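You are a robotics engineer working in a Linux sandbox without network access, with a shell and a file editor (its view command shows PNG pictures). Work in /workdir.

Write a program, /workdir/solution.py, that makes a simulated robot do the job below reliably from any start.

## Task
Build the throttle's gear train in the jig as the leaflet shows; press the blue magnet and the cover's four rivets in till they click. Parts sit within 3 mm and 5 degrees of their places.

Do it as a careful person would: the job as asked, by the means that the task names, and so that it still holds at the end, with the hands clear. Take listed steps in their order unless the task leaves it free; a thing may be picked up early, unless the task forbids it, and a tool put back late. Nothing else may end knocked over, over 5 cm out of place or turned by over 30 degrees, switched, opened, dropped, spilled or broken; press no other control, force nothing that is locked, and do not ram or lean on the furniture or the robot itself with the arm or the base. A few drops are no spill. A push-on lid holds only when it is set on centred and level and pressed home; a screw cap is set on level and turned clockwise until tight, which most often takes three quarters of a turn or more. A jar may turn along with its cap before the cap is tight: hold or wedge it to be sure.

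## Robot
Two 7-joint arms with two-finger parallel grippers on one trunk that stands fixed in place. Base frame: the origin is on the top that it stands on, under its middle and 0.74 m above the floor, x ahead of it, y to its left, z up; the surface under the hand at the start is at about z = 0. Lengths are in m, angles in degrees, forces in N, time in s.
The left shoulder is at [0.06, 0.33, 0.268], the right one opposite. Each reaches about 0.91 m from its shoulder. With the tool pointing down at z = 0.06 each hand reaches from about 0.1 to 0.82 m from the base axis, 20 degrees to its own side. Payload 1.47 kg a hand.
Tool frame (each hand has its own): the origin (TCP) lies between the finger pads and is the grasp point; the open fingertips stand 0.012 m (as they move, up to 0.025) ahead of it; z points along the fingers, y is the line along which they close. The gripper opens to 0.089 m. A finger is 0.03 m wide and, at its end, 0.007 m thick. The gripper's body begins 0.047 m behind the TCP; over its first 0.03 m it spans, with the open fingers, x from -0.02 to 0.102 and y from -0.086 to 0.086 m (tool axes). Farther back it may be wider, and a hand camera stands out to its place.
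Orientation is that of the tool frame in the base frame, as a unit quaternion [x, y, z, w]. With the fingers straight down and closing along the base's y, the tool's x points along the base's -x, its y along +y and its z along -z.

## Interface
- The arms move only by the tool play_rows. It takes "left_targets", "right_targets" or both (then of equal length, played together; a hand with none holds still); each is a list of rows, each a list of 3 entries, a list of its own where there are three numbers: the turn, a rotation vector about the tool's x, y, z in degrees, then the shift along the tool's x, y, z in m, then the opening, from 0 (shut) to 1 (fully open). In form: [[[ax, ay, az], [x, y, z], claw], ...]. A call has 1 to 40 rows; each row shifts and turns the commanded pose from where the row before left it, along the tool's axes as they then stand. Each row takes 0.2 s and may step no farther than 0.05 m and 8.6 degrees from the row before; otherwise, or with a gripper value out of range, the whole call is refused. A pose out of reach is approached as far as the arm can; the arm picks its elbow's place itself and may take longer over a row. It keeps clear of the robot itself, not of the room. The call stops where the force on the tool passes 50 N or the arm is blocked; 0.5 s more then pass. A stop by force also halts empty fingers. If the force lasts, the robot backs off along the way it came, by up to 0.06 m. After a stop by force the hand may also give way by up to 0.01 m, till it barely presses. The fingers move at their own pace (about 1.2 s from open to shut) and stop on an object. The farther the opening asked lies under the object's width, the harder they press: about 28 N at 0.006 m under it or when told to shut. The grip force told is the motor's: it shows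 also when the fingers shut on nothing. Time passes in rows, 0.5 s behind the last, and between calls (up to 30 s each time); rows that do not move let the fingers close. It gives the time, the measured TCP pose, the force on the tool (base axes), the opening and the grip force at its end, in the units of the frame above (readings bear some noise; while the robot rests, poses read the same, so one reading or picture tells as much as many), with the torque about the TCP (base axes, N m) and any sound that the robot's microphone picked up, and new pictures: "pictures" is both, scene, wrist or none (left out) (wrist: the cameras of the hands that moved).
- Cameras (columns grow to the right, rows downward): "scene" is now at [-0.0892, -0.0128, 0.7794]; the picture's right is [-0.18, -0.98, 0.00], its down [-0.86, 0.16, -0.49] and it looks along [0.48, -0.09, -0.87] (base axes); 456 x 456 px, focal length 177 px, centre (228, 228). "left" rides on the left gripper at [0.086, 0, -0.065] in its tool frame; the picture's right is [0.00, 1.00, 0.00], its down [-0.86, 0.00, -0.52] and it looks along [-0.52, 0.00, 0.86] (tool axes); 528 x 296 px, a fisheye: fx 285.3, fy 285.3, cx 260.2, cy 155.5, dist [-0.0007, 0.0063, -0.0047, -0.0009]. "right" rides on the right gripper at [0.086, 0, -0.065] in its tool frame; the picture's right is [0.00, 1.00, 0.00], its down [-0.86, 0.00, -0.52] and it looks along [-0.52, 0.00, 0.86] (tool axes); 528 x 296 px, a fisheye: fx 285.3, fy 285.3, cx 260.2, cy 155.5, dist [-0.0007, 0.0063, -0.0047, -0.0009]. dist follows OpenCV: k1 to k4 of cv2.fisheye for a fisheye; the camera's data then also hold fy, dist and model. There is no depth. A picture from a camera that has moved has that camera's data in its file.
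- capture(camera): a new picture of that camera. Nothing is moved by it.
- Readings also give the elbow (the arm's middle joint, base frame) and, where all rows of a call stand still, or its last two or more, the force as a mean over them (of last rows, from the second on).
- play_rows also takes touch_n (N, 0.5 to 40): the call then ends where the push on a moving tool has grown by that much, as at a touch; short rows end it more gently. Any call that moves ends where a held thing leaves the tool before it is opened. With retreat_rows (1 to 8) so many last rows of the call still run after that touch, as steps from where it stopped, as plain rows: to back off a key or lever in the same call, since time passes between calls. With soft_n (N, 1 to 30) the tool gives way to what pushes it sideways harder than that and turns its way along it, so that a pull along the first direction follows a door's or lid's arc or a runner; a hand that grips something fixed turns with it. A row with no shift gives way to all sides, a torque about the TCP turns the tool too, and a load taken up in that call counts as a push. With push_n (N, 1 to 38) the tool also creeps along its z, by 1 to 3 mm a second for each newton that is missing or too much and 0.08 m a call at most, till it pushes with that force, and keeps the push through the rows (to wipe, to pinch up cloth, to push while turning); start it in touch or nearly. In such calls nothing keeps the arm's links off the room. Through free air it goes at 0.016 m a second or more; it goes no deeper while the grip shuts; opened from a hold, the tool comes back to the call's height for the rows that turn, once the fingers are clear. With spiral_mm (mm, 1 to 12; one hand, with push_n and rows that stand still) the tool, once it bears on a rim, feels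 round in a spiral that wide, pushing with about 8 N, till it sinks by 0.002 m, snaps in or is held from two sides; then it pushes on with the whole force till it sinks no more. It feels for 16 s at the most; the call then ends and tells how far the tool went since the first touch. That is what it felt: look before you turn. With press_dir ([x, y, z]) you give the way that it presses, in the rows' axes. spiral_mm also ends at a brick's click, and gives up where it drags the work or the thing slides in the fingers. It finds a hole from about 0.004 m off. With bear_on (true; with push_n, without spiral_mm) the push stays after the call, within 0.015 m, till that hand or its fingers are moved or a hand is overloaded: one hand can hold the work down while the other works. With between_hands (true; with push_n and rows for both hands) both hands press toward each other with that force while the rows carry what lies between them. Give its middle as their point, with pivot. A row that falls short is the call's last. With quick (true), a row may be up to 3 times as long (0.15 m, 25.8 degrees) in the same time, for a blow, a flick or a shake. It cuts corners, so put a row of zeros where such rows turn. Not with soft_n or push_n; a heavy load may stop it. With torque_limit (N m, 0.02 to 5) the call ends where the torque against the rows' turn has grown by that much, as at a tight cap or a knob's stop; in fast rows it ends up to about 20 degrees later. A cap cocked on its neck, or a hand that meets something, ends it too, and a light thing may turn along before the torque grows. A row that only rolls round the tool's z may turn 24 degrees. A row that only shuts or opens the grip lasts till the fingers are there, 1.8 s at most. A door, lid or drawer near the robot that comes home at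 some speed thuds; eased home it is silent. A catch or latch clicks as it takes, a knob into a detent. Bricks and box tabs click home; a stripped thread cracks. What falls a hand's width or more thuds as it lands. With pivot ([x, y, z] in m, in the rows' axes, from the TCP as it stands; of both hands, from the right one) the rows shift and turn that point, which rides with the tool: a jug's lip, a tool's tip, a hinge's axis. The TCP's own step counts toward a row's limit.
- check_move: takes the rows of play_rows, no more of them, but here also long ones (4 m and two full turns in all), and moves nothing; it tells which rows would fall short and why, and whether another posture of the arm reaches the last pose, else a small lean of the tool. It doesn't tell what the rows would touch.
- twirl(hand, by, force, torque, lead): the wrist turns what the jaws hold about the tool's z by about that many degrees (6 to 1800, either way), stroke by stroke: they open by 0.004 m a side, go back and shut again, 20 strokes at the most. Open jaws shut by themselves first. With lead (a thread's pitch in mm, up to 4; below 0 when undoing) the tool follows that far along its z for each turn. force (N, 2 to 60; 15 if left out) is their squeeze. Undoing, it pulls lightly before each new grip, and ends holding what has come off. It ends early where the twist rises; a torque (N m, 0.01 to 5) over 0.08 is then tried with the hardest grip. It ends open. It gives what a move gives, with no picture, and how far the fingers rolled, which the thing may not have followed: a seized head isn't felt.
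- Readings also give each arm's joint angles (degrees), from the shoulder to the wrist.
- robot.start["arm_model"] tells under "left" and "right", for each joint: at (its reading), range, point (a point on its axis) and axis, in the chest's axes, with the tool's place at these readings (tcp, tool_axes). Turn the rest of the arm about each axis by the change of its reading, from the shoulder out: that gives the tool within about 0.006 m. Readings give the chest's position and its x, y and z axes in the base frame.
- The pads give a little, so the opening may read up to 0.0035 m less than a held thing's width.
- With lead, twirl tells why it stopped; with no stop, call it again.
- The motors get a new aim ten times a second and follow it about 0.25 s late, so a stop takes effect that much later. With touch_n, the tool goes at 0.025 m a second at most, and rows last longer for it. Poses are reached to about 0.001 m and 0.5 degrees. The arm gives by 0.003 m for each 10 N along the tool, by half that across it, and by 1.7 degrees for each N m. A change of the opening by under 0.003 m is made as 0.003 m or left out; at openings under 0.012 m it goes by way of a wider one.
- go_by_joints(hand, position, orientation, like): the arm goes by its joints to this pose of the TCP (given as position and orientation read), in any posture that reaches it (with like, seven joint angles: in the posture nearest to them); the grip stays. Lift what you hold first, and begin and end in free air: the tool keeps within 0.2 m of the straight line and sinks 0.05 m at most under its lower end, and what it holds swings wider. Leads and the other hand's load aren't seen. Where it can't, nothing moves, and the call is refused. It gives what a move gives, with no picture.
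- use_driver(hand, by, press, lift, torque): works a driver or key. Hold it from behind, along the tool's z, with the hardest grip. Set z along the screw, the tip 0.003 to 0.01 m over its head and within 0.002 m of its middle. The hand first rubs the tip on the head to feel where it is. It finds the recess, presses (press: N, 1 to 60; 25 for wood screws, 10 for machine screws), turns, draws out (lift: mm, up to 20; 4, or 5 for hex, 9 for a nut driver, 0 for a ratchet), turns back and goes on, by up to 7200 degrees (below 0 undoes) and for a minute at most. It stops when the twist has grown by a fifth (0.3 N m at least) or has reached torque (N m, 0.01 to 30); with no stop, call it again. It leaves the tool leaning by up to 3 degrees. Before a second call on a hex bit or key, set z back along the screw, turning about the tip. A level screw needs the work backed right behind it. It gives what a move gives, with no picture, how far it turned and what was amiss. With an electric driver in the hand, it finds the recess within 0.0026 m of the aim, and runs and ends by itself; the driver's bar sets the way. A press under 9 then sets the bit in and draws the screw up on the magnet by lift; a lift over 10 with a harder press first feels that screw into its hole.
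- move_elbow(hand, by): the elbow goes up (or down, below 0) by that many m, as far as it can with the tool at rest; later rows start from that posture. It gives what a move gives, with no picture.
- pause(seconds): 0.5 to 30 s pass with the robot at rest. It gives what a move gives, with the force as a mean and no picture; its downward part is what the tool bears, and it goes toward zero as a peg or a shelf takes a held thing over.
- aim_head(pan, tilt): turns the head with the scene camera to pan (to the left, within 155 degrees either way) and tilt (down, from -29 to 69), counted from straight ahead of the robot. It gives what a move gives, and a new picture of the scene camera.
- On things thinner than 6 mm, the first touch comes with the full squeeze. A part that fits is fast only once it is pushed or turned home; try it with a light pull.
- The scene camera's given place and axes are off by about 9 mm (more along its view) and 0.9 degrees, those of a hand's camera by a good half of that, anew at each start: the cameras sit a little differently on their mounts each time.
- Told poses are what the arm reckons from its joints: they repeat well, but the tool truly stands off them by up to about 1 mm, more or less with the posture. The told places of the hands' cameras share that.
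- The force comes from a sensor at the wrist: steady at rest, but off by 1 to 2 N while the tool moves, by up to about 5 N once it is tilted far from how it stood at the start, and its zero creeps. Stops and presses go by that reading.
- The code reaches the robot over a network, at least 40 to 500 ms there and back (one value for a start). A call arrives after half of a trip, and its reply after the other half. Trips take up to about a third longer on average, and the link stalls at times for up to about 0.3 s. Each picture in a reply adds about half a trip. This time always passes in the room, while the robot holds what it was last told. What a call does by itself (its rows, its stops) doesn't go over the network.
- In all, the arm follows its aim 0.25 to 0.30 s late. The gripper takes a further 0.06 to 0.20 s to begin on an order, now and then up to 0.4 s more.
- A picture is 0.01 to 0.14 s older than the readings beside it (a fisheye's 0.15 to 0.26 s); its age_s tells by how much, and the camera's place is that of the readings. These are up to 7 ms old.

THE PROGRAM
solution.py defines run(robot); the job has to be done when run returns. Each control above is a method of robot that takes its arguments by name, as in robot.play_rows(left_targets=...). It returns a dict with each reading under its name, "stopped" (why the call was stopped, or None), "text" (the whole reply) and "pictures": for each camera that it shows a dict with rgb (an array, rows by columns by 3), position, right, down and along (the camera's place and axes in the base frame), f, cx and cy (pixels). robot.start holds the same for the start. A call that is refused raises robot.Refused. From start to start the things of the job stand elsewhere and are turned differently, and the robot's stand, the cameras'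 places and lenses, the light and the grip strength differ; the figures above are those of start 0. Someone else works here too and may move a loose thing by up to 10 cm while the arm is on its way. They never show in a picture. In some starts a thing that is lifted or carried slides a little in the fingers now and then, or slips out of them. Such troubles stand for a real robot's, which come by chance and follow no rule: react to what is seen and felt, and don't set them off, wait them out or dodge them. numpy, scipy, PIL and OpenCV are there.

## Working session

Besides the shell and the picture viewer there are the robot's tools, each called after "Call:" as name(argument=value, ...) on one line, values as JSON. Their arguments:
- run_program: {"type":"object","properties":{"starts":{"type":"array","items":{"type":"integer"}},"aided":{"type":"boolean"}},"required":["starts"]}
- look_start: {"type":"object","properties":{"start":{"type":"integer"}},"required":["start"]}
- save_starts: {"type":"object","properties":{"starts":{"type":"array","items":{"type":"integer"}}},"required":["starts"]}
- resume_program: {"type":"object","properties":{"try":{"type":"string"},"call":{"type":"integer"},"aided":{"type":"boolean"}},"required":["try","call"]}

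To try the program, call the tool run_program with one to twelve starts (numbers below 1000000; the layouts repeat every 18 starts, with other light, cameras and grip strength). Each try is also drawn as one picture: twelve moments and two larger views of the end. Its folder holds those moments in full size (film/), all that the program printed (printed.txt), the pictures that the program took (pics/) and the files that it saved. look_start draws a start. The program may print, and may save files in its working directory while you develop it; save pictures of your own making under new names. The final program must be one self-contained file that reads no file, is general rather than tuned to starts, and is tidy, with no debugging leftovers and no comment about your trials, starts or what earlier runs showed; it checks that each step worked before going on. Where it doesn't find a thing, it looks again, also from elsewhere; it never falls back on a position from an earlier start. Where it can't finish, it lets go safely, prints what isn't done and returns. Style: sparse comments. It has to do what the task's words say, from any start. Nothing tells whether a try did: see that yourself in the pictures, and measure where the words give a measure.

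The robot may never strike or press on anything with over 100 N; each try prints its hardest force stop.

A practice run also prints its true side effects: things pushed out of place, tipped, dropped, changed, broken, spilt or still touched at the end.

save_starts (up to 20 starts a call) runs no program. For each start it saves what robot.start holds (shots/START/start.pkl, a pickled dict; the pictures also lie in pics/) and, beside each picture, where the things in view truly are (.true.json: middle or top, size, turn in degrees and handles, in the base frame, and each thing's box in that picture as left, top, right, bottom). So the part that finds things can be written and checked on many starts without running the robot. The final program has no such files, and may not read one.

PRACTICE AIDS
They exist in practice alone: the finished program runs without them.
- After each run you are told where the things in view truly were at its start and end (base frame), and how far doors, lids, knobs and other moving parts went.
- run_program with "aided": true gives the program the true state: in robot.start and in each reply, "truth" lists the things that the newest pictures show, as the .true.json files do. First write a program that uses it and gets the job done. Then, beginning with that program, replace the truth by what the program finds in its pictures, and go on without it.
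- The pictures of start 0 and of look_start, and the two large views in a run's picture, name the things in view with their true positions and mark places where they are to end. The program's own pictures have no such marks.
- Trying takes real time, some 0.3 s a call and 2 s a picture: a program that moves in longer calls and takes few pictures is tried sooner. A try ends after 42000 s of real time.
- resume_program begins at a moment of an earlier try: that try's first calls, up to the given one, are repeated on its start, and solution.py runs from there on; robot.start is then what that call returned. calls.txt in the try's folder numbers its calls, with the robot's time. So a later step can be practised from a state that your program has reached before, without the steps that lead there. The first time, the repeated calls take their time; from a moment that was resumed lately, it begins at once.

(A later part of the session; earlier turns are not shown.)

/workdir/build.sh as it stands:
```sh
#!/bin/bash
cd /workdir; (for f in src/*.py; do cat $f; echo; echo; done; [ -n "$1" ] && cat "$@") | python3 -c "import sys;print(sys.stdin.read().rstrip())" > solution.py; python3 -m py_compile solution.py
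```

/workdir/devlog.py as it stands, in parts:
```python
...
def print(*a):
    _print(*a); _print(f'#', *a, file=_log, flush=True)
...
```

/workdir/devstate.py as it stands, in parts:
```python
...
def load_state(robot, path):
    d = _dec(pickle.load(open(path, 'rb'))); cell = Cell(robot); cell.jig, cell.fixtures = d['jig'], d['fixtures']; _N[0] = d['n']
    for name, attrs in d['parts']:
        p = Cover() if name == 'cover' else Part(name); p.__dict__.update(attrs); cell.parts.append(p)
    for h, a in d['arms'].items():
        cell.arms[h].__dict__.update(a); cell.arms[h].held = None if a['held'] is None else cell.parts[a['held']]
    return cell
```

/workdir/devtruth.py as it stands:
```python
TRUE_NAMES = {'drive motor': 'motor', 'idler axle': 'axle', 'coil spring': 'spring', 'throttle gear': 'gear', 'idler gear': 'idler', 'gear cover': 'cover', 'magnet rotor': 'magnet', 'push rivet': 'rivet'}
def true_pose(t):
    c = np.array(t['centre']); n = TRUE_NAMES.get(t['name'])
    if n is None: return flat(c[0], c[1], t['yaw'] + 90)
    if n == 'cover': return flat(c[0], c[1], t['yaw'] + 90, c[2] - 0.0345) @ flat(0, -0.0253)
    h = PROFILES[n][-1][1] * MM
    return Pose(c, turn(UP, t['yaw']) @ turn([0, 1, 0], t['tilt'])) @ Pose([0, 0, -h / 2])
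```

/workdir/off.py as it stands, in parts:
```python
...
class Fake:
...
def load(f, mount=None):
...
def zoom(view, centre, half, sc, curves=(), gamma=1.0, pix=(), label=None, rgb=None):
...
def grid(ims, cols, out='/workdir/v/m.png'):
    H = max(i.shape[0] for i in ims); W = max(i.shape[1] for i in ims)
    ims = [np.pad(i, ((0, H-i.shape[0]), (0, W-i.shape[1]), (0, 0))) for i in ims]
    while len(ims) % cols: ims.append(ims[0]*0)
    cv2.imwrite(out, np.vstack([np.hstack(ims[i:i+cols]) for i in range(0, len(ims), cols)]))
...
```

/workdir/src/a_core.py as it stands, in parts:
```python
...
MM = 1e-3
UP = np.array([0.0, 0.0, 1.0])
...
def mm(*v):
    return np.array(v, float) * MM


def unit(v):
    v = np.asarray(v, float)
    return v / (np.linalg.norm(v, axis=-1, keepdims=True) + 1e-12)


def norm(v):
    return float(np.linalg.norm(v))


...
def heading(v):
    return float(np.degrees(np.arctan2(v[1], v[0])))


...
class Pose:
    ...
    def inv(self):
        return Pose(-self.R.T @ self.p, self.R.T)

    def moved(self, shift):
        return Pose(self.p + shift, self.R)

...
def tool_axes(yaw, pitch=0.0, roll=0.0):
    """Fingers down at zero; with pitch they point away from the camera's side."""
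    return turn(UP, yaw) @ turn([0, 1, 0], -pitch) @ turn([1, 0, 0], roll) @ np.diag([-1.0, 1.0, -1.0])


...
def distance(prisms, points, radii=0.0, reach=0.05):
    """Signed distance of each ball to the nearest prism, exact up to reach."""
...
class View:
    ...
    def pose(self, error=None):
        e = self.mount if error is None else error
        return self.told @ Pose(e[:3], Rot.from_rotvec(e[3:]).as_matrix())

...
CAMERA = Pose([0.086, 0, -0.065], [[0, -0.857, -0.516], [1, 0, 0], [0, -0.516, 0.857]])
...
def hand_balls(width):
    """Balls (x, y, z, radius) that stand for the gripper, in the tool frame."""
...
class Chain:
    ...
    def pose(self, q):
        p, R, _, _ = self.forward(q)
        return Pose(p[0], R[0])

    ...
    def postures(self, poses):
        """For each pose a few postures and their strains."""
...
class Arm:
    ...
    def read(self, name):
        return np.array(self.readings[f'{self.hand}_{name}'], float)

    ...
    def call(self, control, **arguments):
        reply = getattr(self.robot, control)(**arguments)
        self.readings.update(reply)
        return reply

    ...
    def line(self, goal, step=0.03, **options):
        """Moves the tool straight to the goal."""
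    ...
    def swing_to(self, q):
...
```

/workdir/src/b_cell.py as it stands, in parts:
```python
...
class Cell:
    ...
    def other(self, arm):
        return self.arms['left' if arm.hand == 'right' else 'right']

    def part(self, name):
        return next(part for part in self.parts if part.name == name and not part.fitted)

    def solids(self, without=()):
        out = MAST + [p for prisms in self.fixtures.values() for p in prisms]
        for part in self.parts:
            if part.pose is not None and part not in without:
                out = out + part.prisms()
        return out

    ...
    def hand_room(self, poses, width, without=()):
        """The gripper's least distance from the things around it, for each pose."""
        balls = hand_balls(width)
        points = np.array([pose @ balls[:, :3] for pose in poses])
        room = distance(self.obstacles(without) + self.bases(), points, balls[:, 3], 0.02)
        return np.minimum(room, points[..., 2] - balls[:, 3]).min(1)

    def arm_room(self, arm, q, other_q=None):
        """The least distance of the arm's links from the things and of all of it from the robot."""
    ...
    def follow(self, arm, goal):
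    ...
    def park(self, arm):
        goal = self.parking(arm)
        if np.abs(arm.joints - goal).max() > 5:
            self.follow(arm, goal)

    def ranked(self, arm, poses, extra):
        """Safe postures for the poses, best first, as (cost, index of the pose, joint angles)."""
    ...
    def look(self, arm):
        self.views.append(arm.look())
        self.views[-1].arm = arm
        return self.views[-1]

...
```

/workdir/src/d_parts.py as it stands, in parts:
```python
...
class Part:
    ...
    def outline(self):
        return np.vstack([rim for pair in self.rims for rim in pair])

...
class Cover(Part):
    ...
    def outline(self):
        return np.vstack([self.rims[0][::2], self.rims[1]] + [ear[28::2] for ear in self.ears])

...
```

View /workdir/v/m.png

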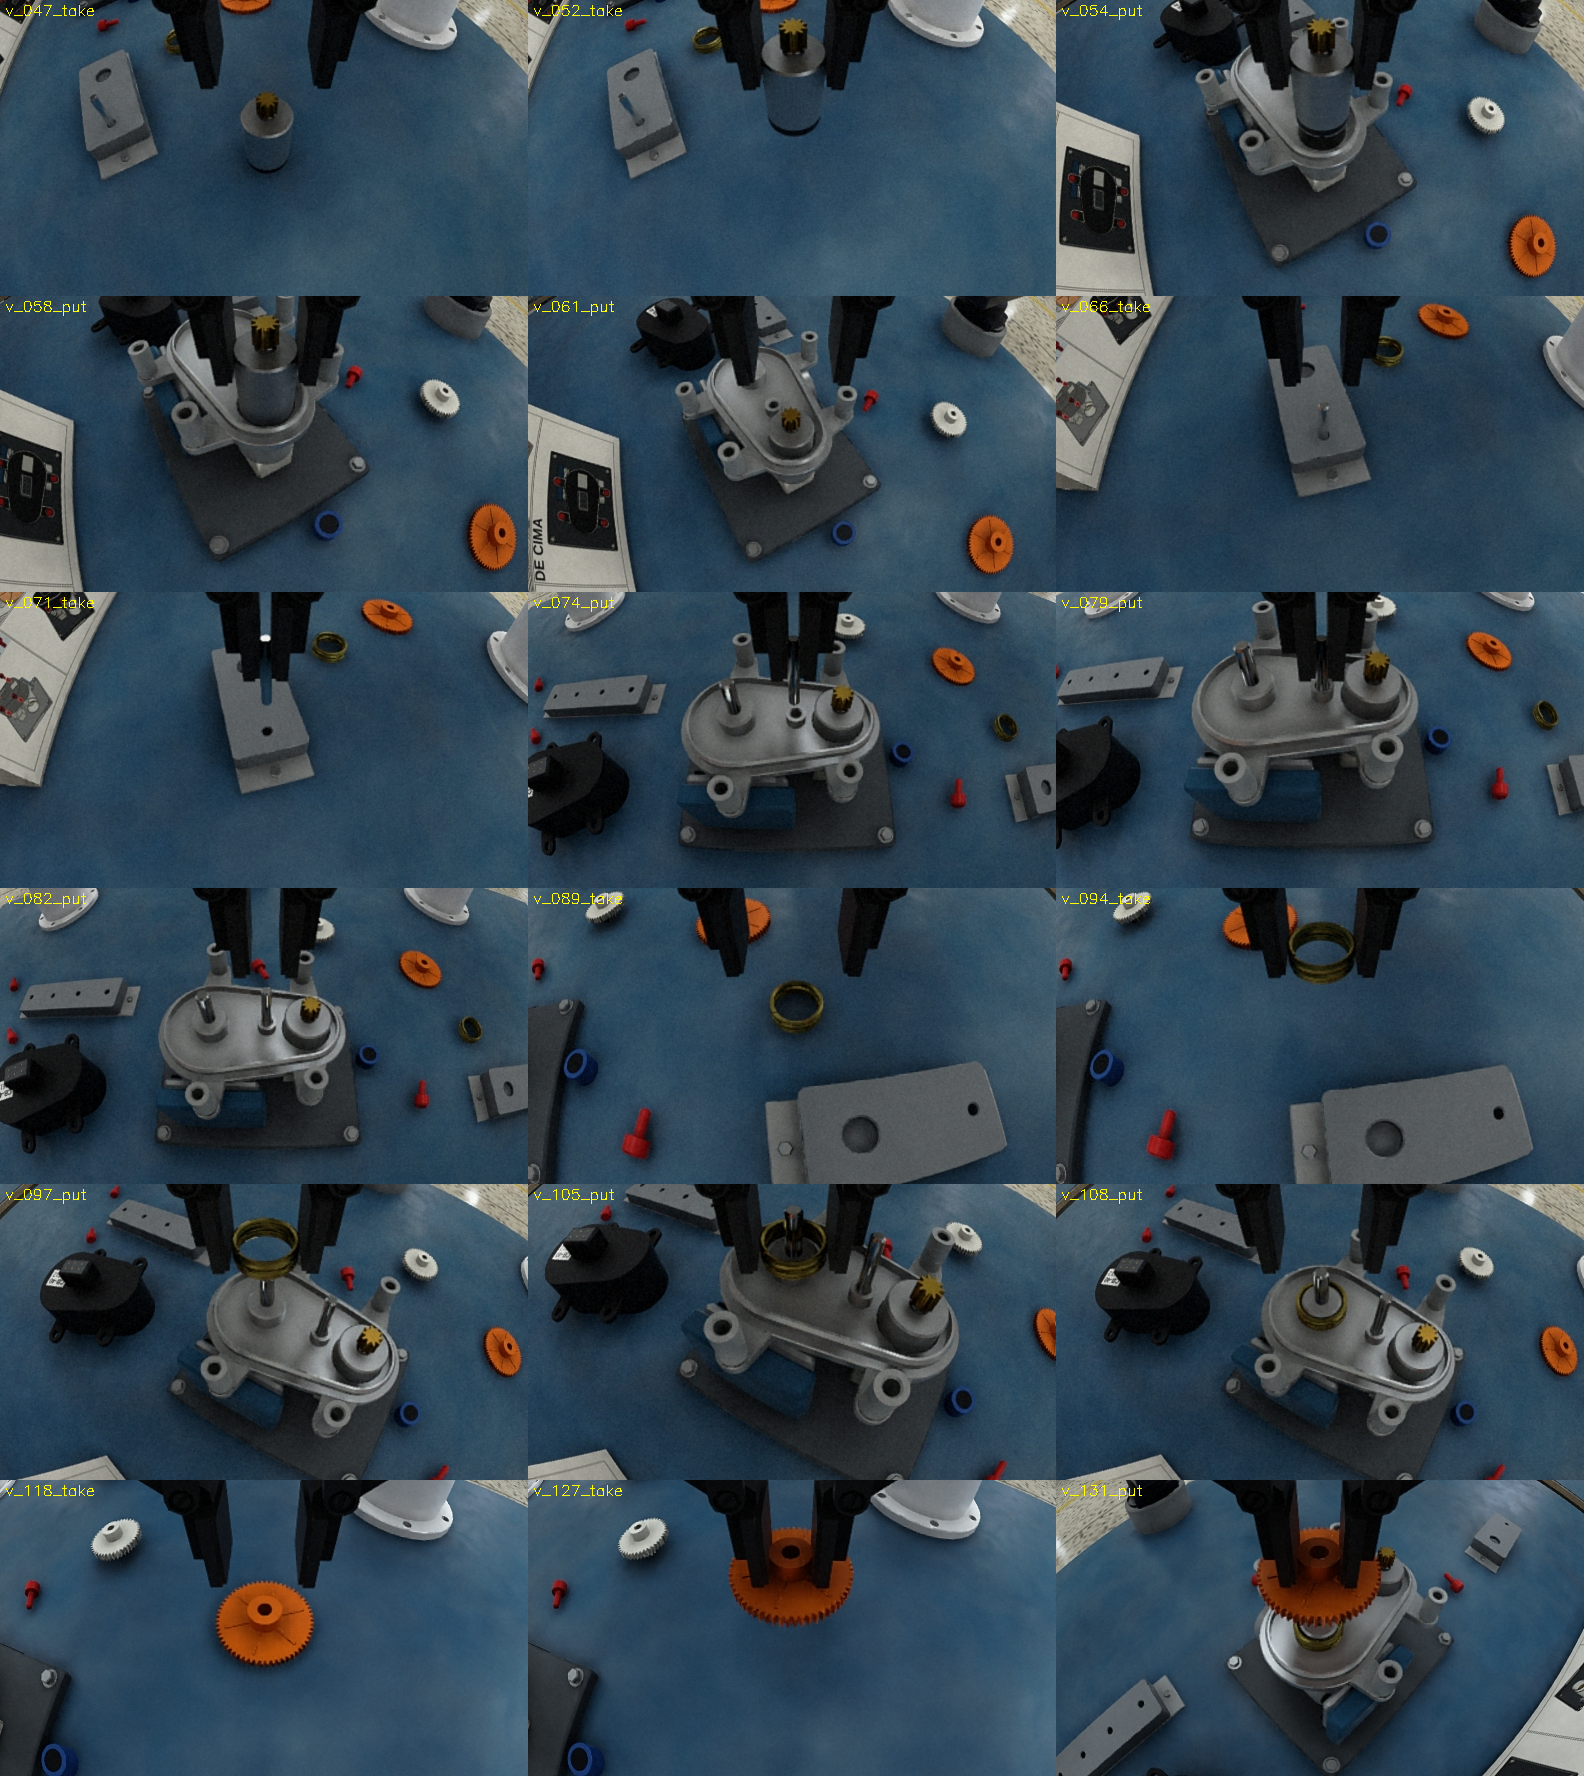

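```bash
cd /workdir && cat >> off.py <<'E'
_N = [0]
exec(open('/workdir/devstate.py').read())
def state(run, n): 
    d = glob.glob(f'/workdir/runs/{run}*')[-1]
    return load_state(Fake(int(d.split('start')[1])), f'{d}/s_{n:03d}.pkl')
def vw(run, n): return load(glob.glob(f'/workdir/runs/{run}*/v_{n:03d}_*.pkl')[-1])
def note(*a): print(*a)
E
cat > t7.py <<'E'
from off import *
cell = state('014', 143); v = vw('014', 156); m = cell.part('magnet')
tool = Pose([0.3517, 0.1319, 0.0351], v.tool.R)
for dz in (0, -0.004):
    b = hand_balls(0.032); pts = tool.moved(UP*dz) @ b[:, :3]; d = distance(cell.solids([m]), pts, b[:, 3]); k = d.argmin()
    print(dz, d.min()*1e3, b[k]*1e3, cell.jig.inv() @ pts[k] * 1e3)
print(cell.jig.inv() @ m.pose.p * 1e3)
edge = lambda z: cell.jig @ np.vstack([np.linspace(mm(-65, 113, z), mm(65, 113, z), 40), np.linspace(mm(-65, 113, z), mm(-65, 60, z), 20), np.linspace(mm(65, 113, z), mm(65, 60, z), 20)])
ims = [zoom(v, m.pose.p, 110, 3, [edge(11), edge(0), m.pose @ m.outline()], gamma=0.6)]
for n in (147, 153):
    u = vw('014', n); ims.append(zoom(u, m.pose.p, 110, 3, [edge(11), edge(0), m.pose @ m.outline()], gamma=0.6))
for sn, vn, name in ((56, 52, 'motor'), (103, 94, 'spring'), (137, 127, 'gear')):
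    c = state('014', sn); p = c.part(name); u = vw('014', vn); g = p.grasp
    ims.append(zoom(u, u.tool @ g @ p.middle, 73, 4.5, [u.tool @ g @ p.outline()], gamma=0.6))
grid(ims, 3)
E
python3 t7.py
```

```text
0 6.348285369979221 [-13.  30. -55.   9.] [ 13.81 100.84  84.79]
-0.004 4.755381151232016 [-13.  30. -55.   9.] [ 13.81 100.84  80.79]
[-10.44 129.13   0.  ]
```

View /workdir/v/m.png

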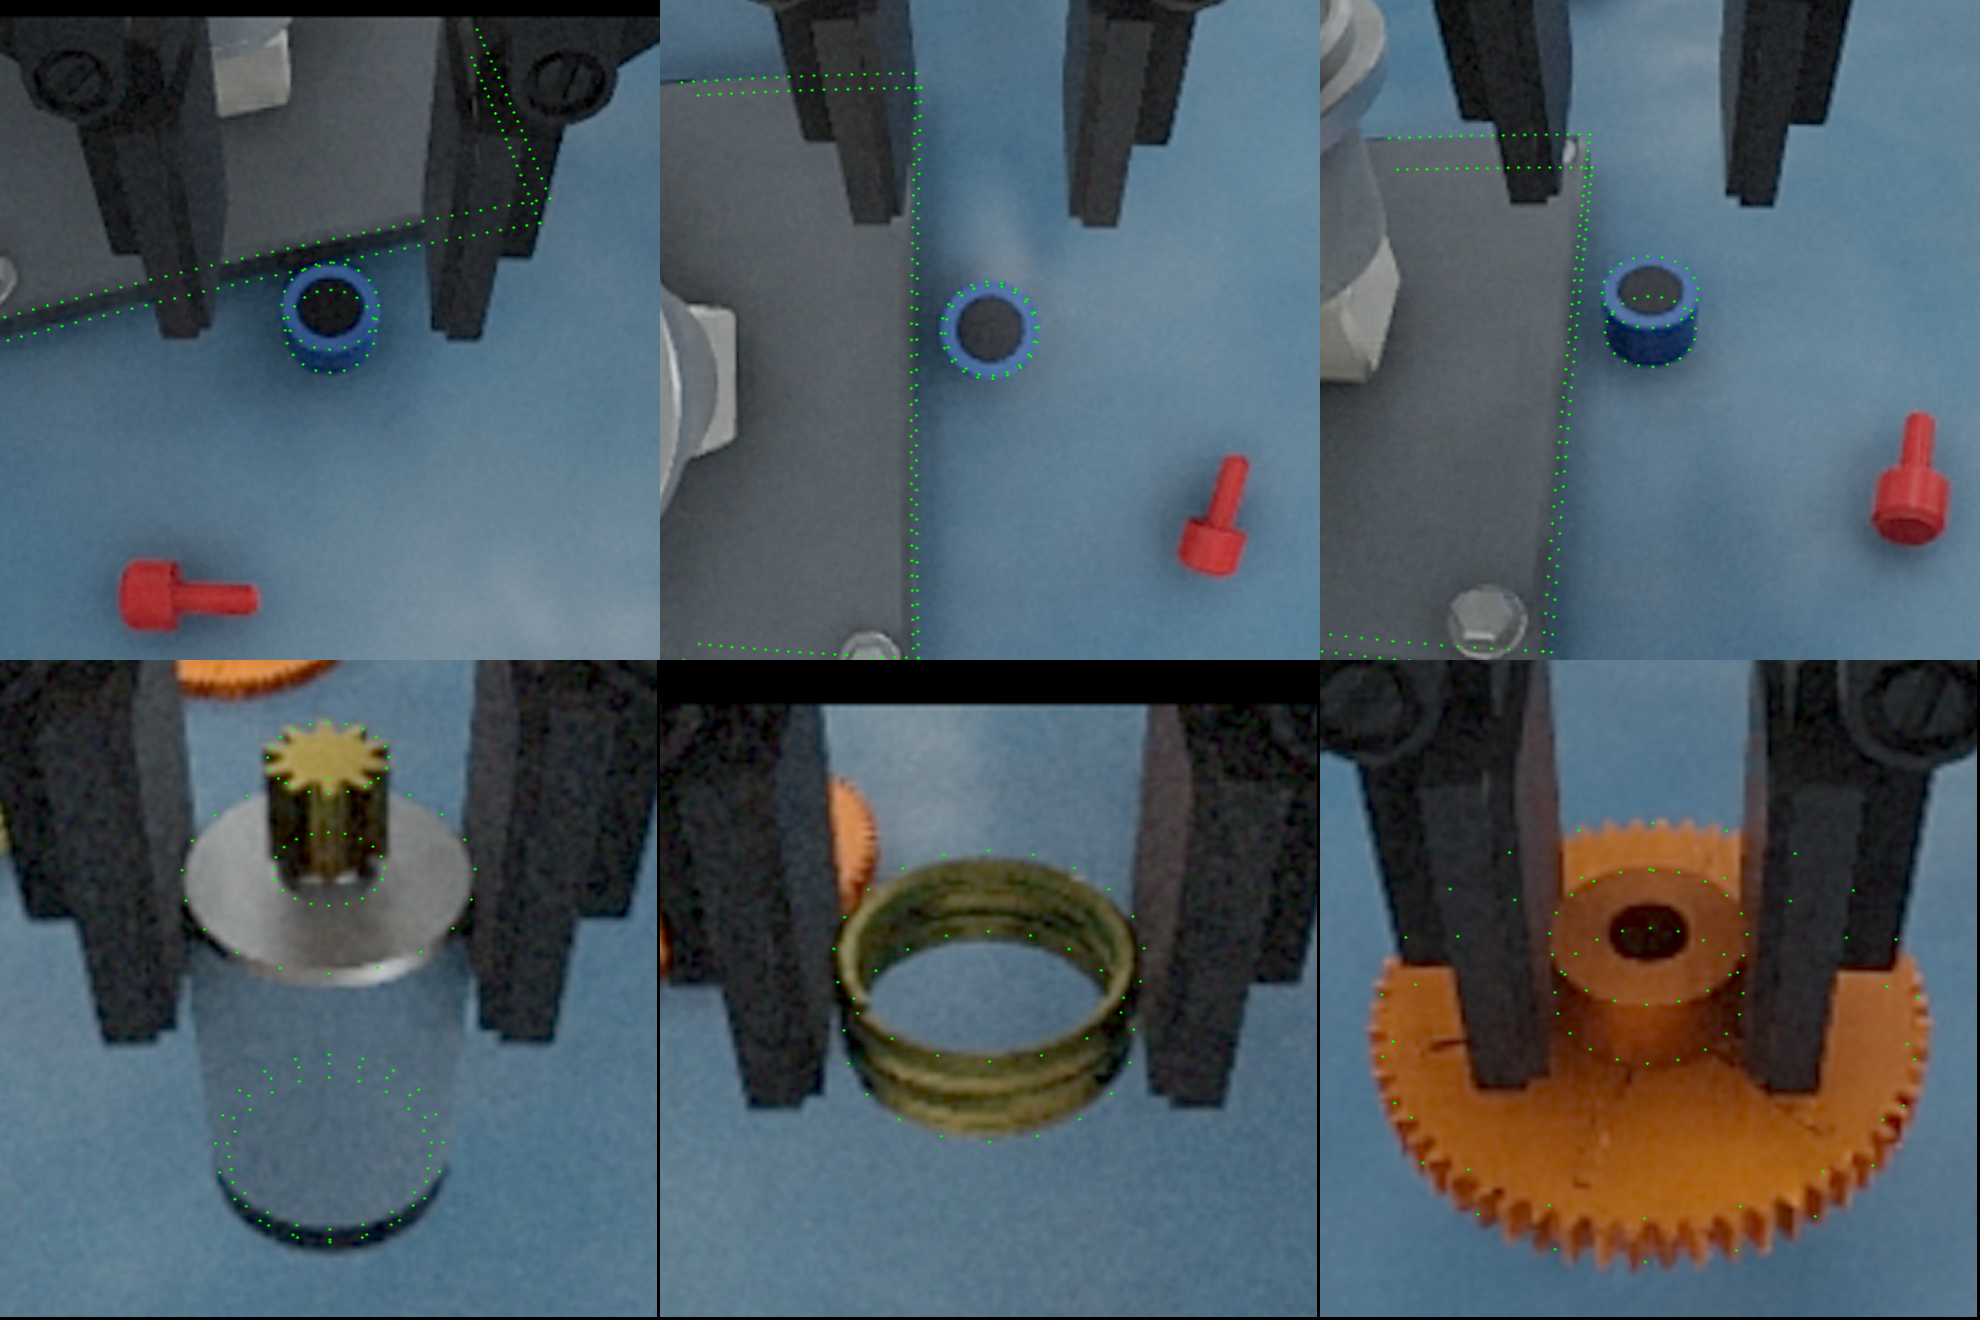

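```bash
cd /workdir && cat > t7.py <<'E'
from off import *
cell = state('014', 143); v = vw('014', 156); m = cell.part('magnet')
tool = Pose([0.3517, 0.1319, 0.0351], v.tool.R); print(np.round(v.tool.R, 2), np.round(cell.jig.inv() @ tool.p * 1e3, 1))
b = hand_balls(0.032); pts = tool @ b[:, :3]
res = []
for s in cell.solids([m]):
    d = distance([s], pts, b[:, 3]); k = d.argmin(); res.append((d[k]*1e3, b[k]*1e3, cell.jig.inv() @ pts[k] * 1e3, cell.jig.inv() @ s[0].p * 1e3, s[1]*1e3))
for r in sorted(res, key=lambda r: r[0])[:8]: print(round(r[0], 1), *r[1:])
for c in ((-20, 0, -47), (-20, 30, -47), (-20, 53, -47), (-15, 16, 24.7), (-15, -16, 24.7), (-15, 22, 24.7), (-15, -22, 24.7)): print(c, cell.jig.inv() @ (tool @ mm(*c)) * 1e3)
E
python3 t7.py; ls runs/014_start6/film
```

```text
[[ 0.23  0.97  0.07]
 [ 0.94 -0.24  0.25]
 [ 0.26  0.   -0.96]] [ -8.8 134.2  35.1]
6.3 [-13.  30. -55.   9.] [ 13.81 100.84  84.79] [ 0.  62.  72.5] [ 0.   0.   4.5 28. ]
6.9 [-13.  30. -55.   9.] [ 13.81 100.84  84.79] [ 4.5 31.  72.5] [ 0.   30.67  4.5  28.  ]
6.9 [-13.  30. -55.   9.] [ 13.81 100.84  84.79] [-4.5 31.  72.5] [ 0.   30.67  4.5  28.  ]
7.2 [-13.5   21.    19.69   1.5 ] [  9.74 121.55  12.58] [-0.  28.   5.5] [65.  85.   5.5  0. ]
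9.4 [-16.  30. -68.   9.] [12.29 94.72 96.55] [ 7.38 81.74 80.  ] [7.88 0.   3.   1.4 ]
9.5 [-16.  15. -68.   9.] [-2.28 98.3  96.53] [-7.38 81.74 80.  ] [7.88 0.   3.   1.4 ]
10.9 [-16.  30. -68.   9.] [12.29 94.72 96.55] [18.52 72.06 80.  ] [7.88 0.   3.   1.4 ]
12.5 [-20.  30. -85.   9.] [ 10.28  86.64 111.9 ] [-0.33 61.03 71.43] [ 0.   0.  23.5 14.5]
(-20, 0, -47) [-16.42 103.48  75.19]
(-20, 30, -47) [12.71 96.32 75.24]
(-20, 53, -47) [35.05 90.83 75.27]
(-15, 16, 24.7) [  4.86 122.62   7.35]
(-15, -16, 24.7) [-26.22 130.25   7.3 ]
(-15, 22, 24.7) [ 10.68 121.18   7.36]
(-15, -22, 24.7) [-32.05 131.68   7.3 ]
00_0s.png
01_20s.png
02_40s.png
03_58s.png
04_83s.png
05_101s.png
06_113s.png
07_135s.png
08_161s.png
09_192s.png
10_228s.png
11_255s.png
```

```bash
cd /workdir && cat > ex8.py <<'E'
def run(robot):
    cell = load_state(robot, '/workdir/runs/014_start6/s_143.pkl')
    arm = cell.arms['right']; arm.aim = arm.pose; arm.opening = 0.0316
    arm.call('pause', seconds=0.5); f0, t0 = arm.force, arm.read('wrist_torque')
    for k in range(5):
        arm.line(arm.aim.moved(-UP * 1.0 * MM)); arm.call('pause', seconds=0.5)
        f, t = arm.force - f0, arm.read('wrist_torque') - t0
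        r = np.cross(f, t) / (f @ f)
        print(np.round(arm.pose.p / MM, 1), np.round(f, 1), np.round(t, 3), 'line through (tool)', np.round(arm.pose.R.T @ r / MM, 1), 'dir', np.round(arm.pose.R.T @ unit(f), 2), 'jig', np.round(cell.jig.inv() @ (arm.pose.p + r) / MM, 1))
        if norm(f) > 20: break
E
./build.sh devlog.py devtruth.py devstate.py ex8.py
```

```text
(no output)
```

Call:
resume_program(try="014_start6", call=158, aided=true)

```text
start 6: the program ran to its end; ended at 267 s after 11 calls; force stops 0; side effects: none; picture: runs/015_start6/film.png
truly, at the start (base frame, m): drive motor middle [0.304, 0.415, 0.032], turned 172.0 degrees; idler axle middle [0.4, 0.345, 0.029], turned -90.0 degrees; coil spring middle [0.321, 0.266, 0.006], turned -63.0 degrees; throttle gear middle [0.231, 0.226, 0.008], turned 176.0 degrees; idler gear middle [0.184, 0.094, 0.014], turned -130.0 degrees; gear cover middle [0.397, -0.183, 0.035], turned -70.0 degrees; magnet rotor middle [0.35, 0.127, 0.007], turned -92.0 degrees; push rivet middle [0.389, 0.177, 0.007], turned 165.0 degrees; push rivet middle [0.24, -0.348, 0.007], turned -145.0 degrees; push rivet middle [0.246, 0.027, 0.007], turned 30.0 degrees; push rivet middle [0.328, -0.296, 0.007], turned -129.0 degrees; gear train leaflet middle [0.641, 0.115, 0.133], turned -101.0 degrees
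truly, at the end (base frame, m): drive motor middle [0.36, 0.059, 0.074], turned 170.0 degrees; coil spring middle [0.36, -0.003, 0.084], turned -171.0 degrees; throttle gear middle [0.36, -0.003, 0.098], turned 121.0 degrees; idler gear middle [0.184, 0.094, 0.014], turned -130.0 degrees; gear cover middle [0.397, -0.183, 0.035], turned -70.0 degrees; magnet rotor middle [0.35, 0.127, 0.007], turned -92.0 degrees; push rivet middle [0.389, 0.177, 0.007], turned 165.0 degrees; push rivet middle [0.24, -0.348, 0.007], turned -145.0 degrees; push rivet middle [0.246, 0.027, 0.007], turned 30.0 degrees; push rivet middle [0.328, -0.296, 0.007], turned -129.0 degrees; gear train leaflet middle [0.641, 0.115, 0.133], turned -101.0 degrees
[351.9 132.2  34.9] [-0.5 -0.6  1.9] [-0.11  0.03 -0.02] line through (tool) [-56.1   2.4   4.9] dir [-0.09 -0.17 -0.98] jig [-19.   82.5  15.7]
[351.9 132.1  34.8] [-0.7 -1.4  3.9] [-0.19  0.08  0.  ] line through (tool) [-48.2  -6.9   6.1] dir [-0.11 -0.08 -0.99] jig [-26.1  92.3  16.6]
[351.9 132.   34.7] [-1.2 -2.4  6. ] [-0.25  0.11  0.  ] line through (tool) [-40.5  -6.3   6.9] dir [-0.15 -0.09 -0.98] jig [-23.7  99.5  17.8]
[351.7 131.7  34.6] [-1.8 -3.1  7.8] [-0.33  0.13  0.  ] line through (tool) [-40.3  -4.7   7.1] dir [-0.16 -0.11 -0.98] jig [-22.4  99.   17.5]
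[351.7 131.7  34.5] [-2.8 -5.9 10.7] [-0.35  0.15  0.  ] line through (tool) [-28.8  -4.    8.9] dir [-0.28 -0.1  -0.95] jig [-18.9 110.1  18.7]
```

```bash
cd /workdir && cat > ex8.py <<'E'
def run(robot):
    cell = load_state(robot, '/workdir/runs/014_start6/s_143.pkl')
    right, left = cell.arms['right'], cell.arms['left']
    target = cell.jig @ mm(-43, 75, 110)
    n = 0
    for slant, yaws in ((70, range(0, 360, 15)), (85, range(0, 360, 15))):
        poses = []
        for d in (0.2, 0.26):
          for yaw in yaws:
            R = tool_axes(yaw, slant - 31); eye = target - R @ CAMERA.axis * d
            poses.append(Pose(eye - R @ CAMERA.p, R))
        room = cell.hand_room(poses, left.width)
        q, cost = left.chain.postures(poses)
        ok = [(k, j) for k in range(len(poses)) for j in range(6) if room[k] > 0.01 and np.isfinite(cost[k, j]) and cell.arm_room(left, q[k, j][None])[0] > -0.01]
        print(slant, sorted({k for k, j in ok}))
        last = -9
        for k, j in ok:
            if k - last >= 2 and n < 6:
                try: cell.follow(left, q[k, j]); cell.look(left); last = k; n += 1
                except Trouble as e: print(k, e)
    print(right.pose.p, right.pose.R.tolist())
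E
./build.sh devlog.py devtruth.py devstate.py ex8.py
```

```text
(no output)
```

Call:
resume_program(try="014_start6", call=158, aided=true)

```text
start 6: the program ran to its end; ended at 262 s after 4 calls; force stops 0; side effects: none; picture: runs/016_start6/film.png
truly, at the start (base frame, m): drive motor middle [0.304, 0.415, 0.032], turned 172.0 degrees; idler axle middle [0.4, 0.345, 0.029], turned -90.0 degrees; coil spring middle [0.321, 0.266, 0.006], turned -63.0 degrees; throttle gear middle [0.231, 0.226, 0.008], turned 176.0 degrees; idler gear middle [0.184, 0.094, 0.014], turned -130.0 degrees; gear cover middle [0.397, -0.183, 0.035], turned -70.0 degrees; magnet rotor middle [0.35, 0.127, 0.007], turned -92.0 degrees; push rivet middle [0.389, 0.177, 0.007], turned 165.0 degrees; push rivet middle [0.24, -0.348, 0.007], turned -145.0 degrees; push rivet middle [0.246, 0.027, 0.007], turned 30.0 degrees; push rivet middle [0.328, -0.296, 0.007], turned -129.0 degrees; gear train leaflet middle [0.641, 0.115, 0.133], turned -101.0 degrees
truly, at the end (base frame, m): drive motor middle [0.36, 0.059, 0.074], turned 170.0 degrees; idler axle middle [0.36, 0.033, 0.095], turned -166.0 degrees; coil spring middle [0.36, -0.003, 0.084], turned -171.0 degrees; throttle gear middle [0.36, -0.003, 0.098], turned 121.0 degrees; idler gear middle [0.184, 0.094, 0.014], turned -130.0 degrees; gear cover middle [0.397, -0.183, 0.035], turned -70.0 degrees; magnet rotor middle [0.35, 0.127, 0.007], turned -92.0 degrees; push rivet middle [0.389, 0.177, 0.007], turned 165.0 degrees; gear train leaflet middle [0.641, 0.115, 0.133], turned -101.0 degrees
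70 [34, 35, 44, 46]
44 no free way for the arm
46 no free way for the arm
85 [47]
47 no free way for the arm
[0.3521 0.1322 0.0353] [[0.23643954382055288, 0.9695353587081984, 0.06401195460610414], [0.9358320113784805, -0.24495139940507032, 0.25341124365111595], [0.2613709788733944, -1.2002616570416791e-05, -0.9652384219759909]]
```

```bash
cd /workdir && cat > t7.py <<'E'
from off import *
tool = Pose([0.3521, 0.1322, 0.0353], [[0.23643954382055288, 0.9695353587081984, 0.06401195460610414], [0.9358320113784805, -0.24495139940507032, 0.25341124365111595], [0.2613709788733944, -1.2002616570416791e-05, -0.9652384219759909]])
ims = []
for f in sorted(glob.glob('runs/016_start6/v_*')):
    v = load(f); ims.append(zoom(v, tool @ mm(-20, 0, -70), 140, 3.2, [tool @ np.linspace(mm(-55, -13, -70), mm(-55, -13, -90), 8)], gamma=0.6))
grid(ims, 2)
E
python3 t7.py
```

```text
(no output)
```

View /workdir/v/m.png

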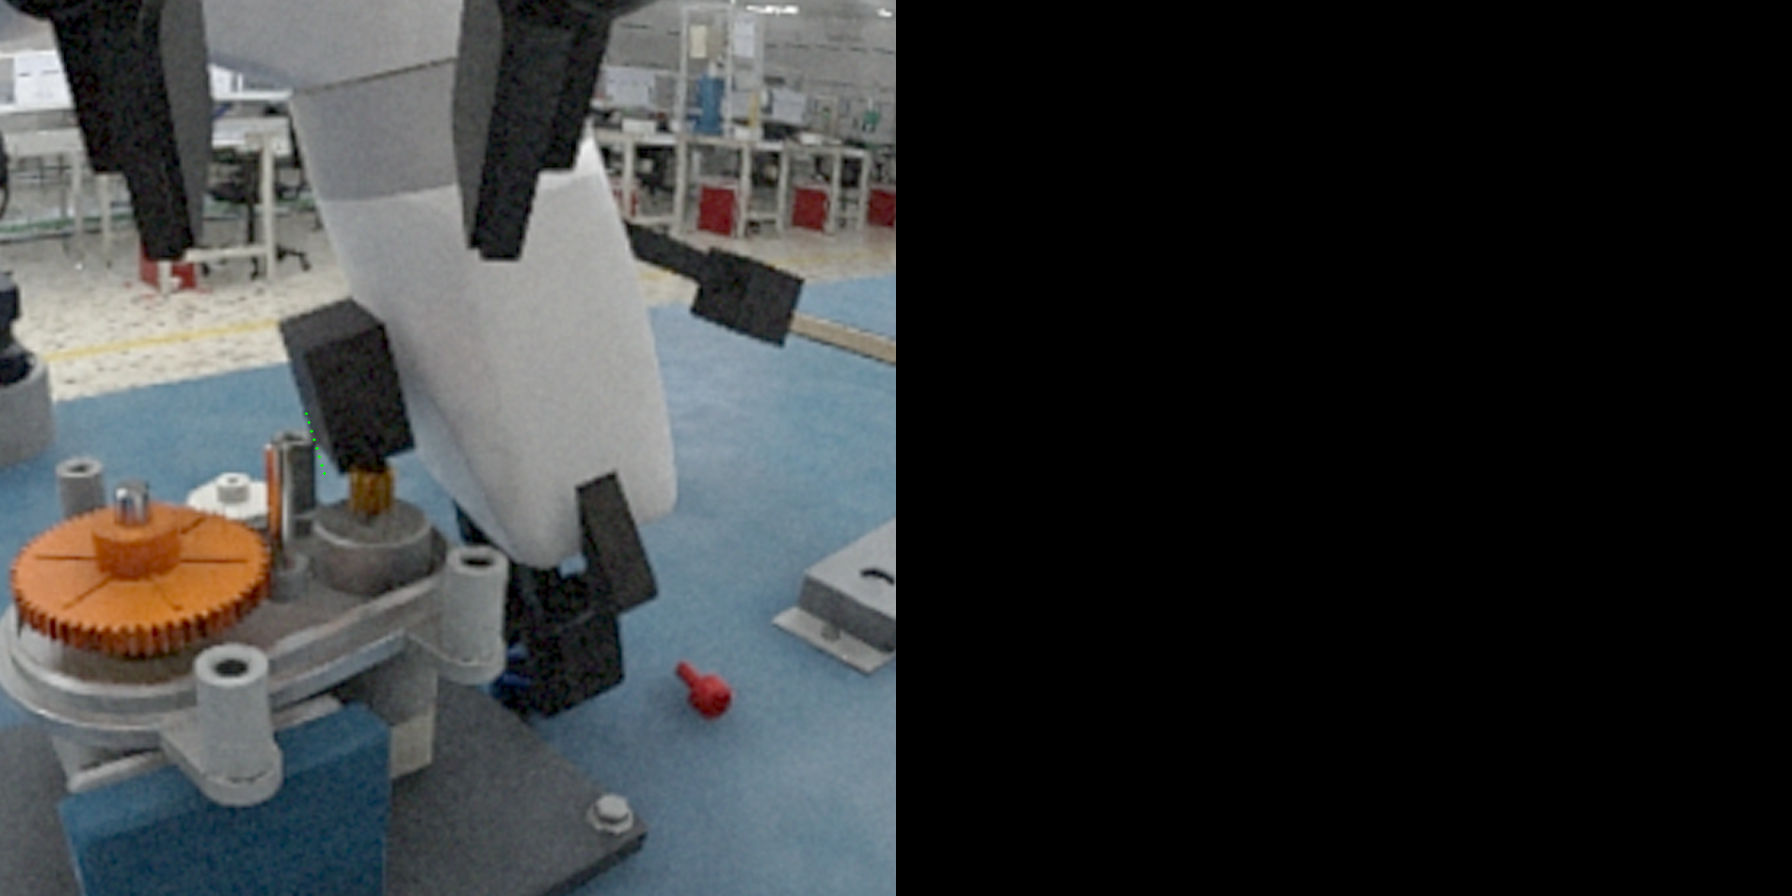

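```bash
cd /workdir && cat > ex8.py <<'E'
def run(robot):
    cell = load_state(robot, '/workdir/runs/014_start6/s_039.pkl')
    out = []
    for hand, s in (('right', -1), ('left', 1)):
        model, eye_arm = cell.arms[hand], cell.other(cell.arms[hand])
        cell.park(eye_arm)
        plans = cell.ranked(model, [Pose([0.33, s * 0.16, 0.2], tool_axes(y)) for y in range(0, 360, 45)], np.zeros(8))
        q = plans[0][2].copy(); q[6] = 0
        cell.follow(model, q)
        target = model.pose @ mm(0, 0, -90)
        poses = []
        for slant in (90, 80, 70):
          for yaw in range(0, 360, 15):
            R = tool_axes(yaw, slant - 31); eye = target - R @ CAMERA.axis * 0.26
            poses.append(Pose(eye - R @ CAMERA.p, R))
        room = cell.hand_room(poses, eye_arm.width)
        Q, cost = eye_arm.chain.postures(poses)
        ok = [(k // 24 + cost[k, j] / 10, k, j) for k in range(len(poses)) for j in range(6) if room[k] > 0.01 and np.isfinite(cost[k, j]) and cell.arm_room(eye_arm, Q[k, j][None])[0] > 0.0]
        for _, k, j in sorted(ok):
            try: cell.follow(eye_arm, Q[k, j]); break
            except Trouble as e: print(k, e)
        for last in (-135, -90, -45, 0, 45, 90, 135, 170):
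            q[6] = last; model.swing_to(q); v = cell.look(eye_arm); out.append((v.name, model.pose.p, model.pose.R, hand))
        cell.park(eye_arm)
    pickle.dump(out, open('poses.pkl', 'wb'))
E
./build.sh devlog.py devtruth.py devstate.py ex8.py
```

```text
(no output)
```

Call:
resume_program(try="014_start6", call=39, aided=true)

```text
start 6: the program ran to its end; ended at 142 s after 45 calls; force stops 0; side effects: none; picture: runs/017_start6/film.png
truly, at the start (base frame, m): drive motor middle [0.304, 0.415, 0.032], turned 172.0 degrees; idler axle middle [0.4, 0.345, 0.029], turned -90.0 degrees; coil spring middle [0.321, 0.266, 0.006], turned -63.0 degrees; throttle gear middle [0.231, 0.226, 0.008], turned 176.0 degrees; idler gear middle [0.184, 0.094, 0.014], turned -130.0 degrees; gear cover middle [0.397, -0.183, 0.035], turned -70.0 degrees; magnet rotor middle [0.35, 0.127, 0.007], turned -92.0 degrees; push rivet middle [0.389, 0.177, 0.007], turned 165.0 degrees; push rivet middle [0.24, -0.348, 0.007], turned -145.0 degrees; push rivet middle [0.246, 0.027, 0.007], turned 30.0 degrees; push rivet middle [0.328, -0.296, 0.007], turned -129.0 degrees; gear train leaflet middle [0.641, 0.115, 0.133], turned -101.0 degrees
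truly, at the end (base frame, m): drive motor middle [0.304, 0.415, 0.032], turned 172.0 degrees; coil spring middle [0.321, 0.266, 0.006], turned -63.0 degrees; throttle gear middle [0.231, 0.226, 0.008], turned 176.0 degrees; idler gear middle [0.184, 0.094, 0.014], turned -130.0 degrees; gear cover middle [0.397, -0.183, 0.035], turned -70.0 degrees; push rivet middle [0.24, -0.348, 0.007], turned -145.0 degrees; push rivet middle [0.328, -0.296, 0.007], turned -129.0 degrees; gear train leaflet middle [0.641, 0.115, 0.133], turned -101.0 degrees
```

```bash
cd /workdir && cat > t7.py <<'E'
from off import *
def box(x0, x1, y0, y1, z0, z1):
    c = [(x, y, z) for x in (x0, x1) for y in (y0, y1) for z in (z0, z1)]
    return np.vstack([np.linspace(mm(*a), mm(*b), 6) for a in c for b in c if a < b and sum(i != j for i, j in zip(a, b)) == 1])
ims = []
for name, p, R, hand in pickle.load(open('runs/017_start6/poses.pkl', 'rb')):
    v = load(f'runs/017_start6/{name}.pkl'); tool = Pose(p, R)
    e = tool.inv() @ v.eye
    ims.append(zoom(v, tool @ mm(0, 0, -90), 145, 1.7, [tool @ box(-57, -30, -17, 17, -122, -77)], gamma=0.6, label=f'{hand} {heading(e):.0f}'))
grid(ims, 4)
E
python3 t7.py
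```

```text
(no output)
```

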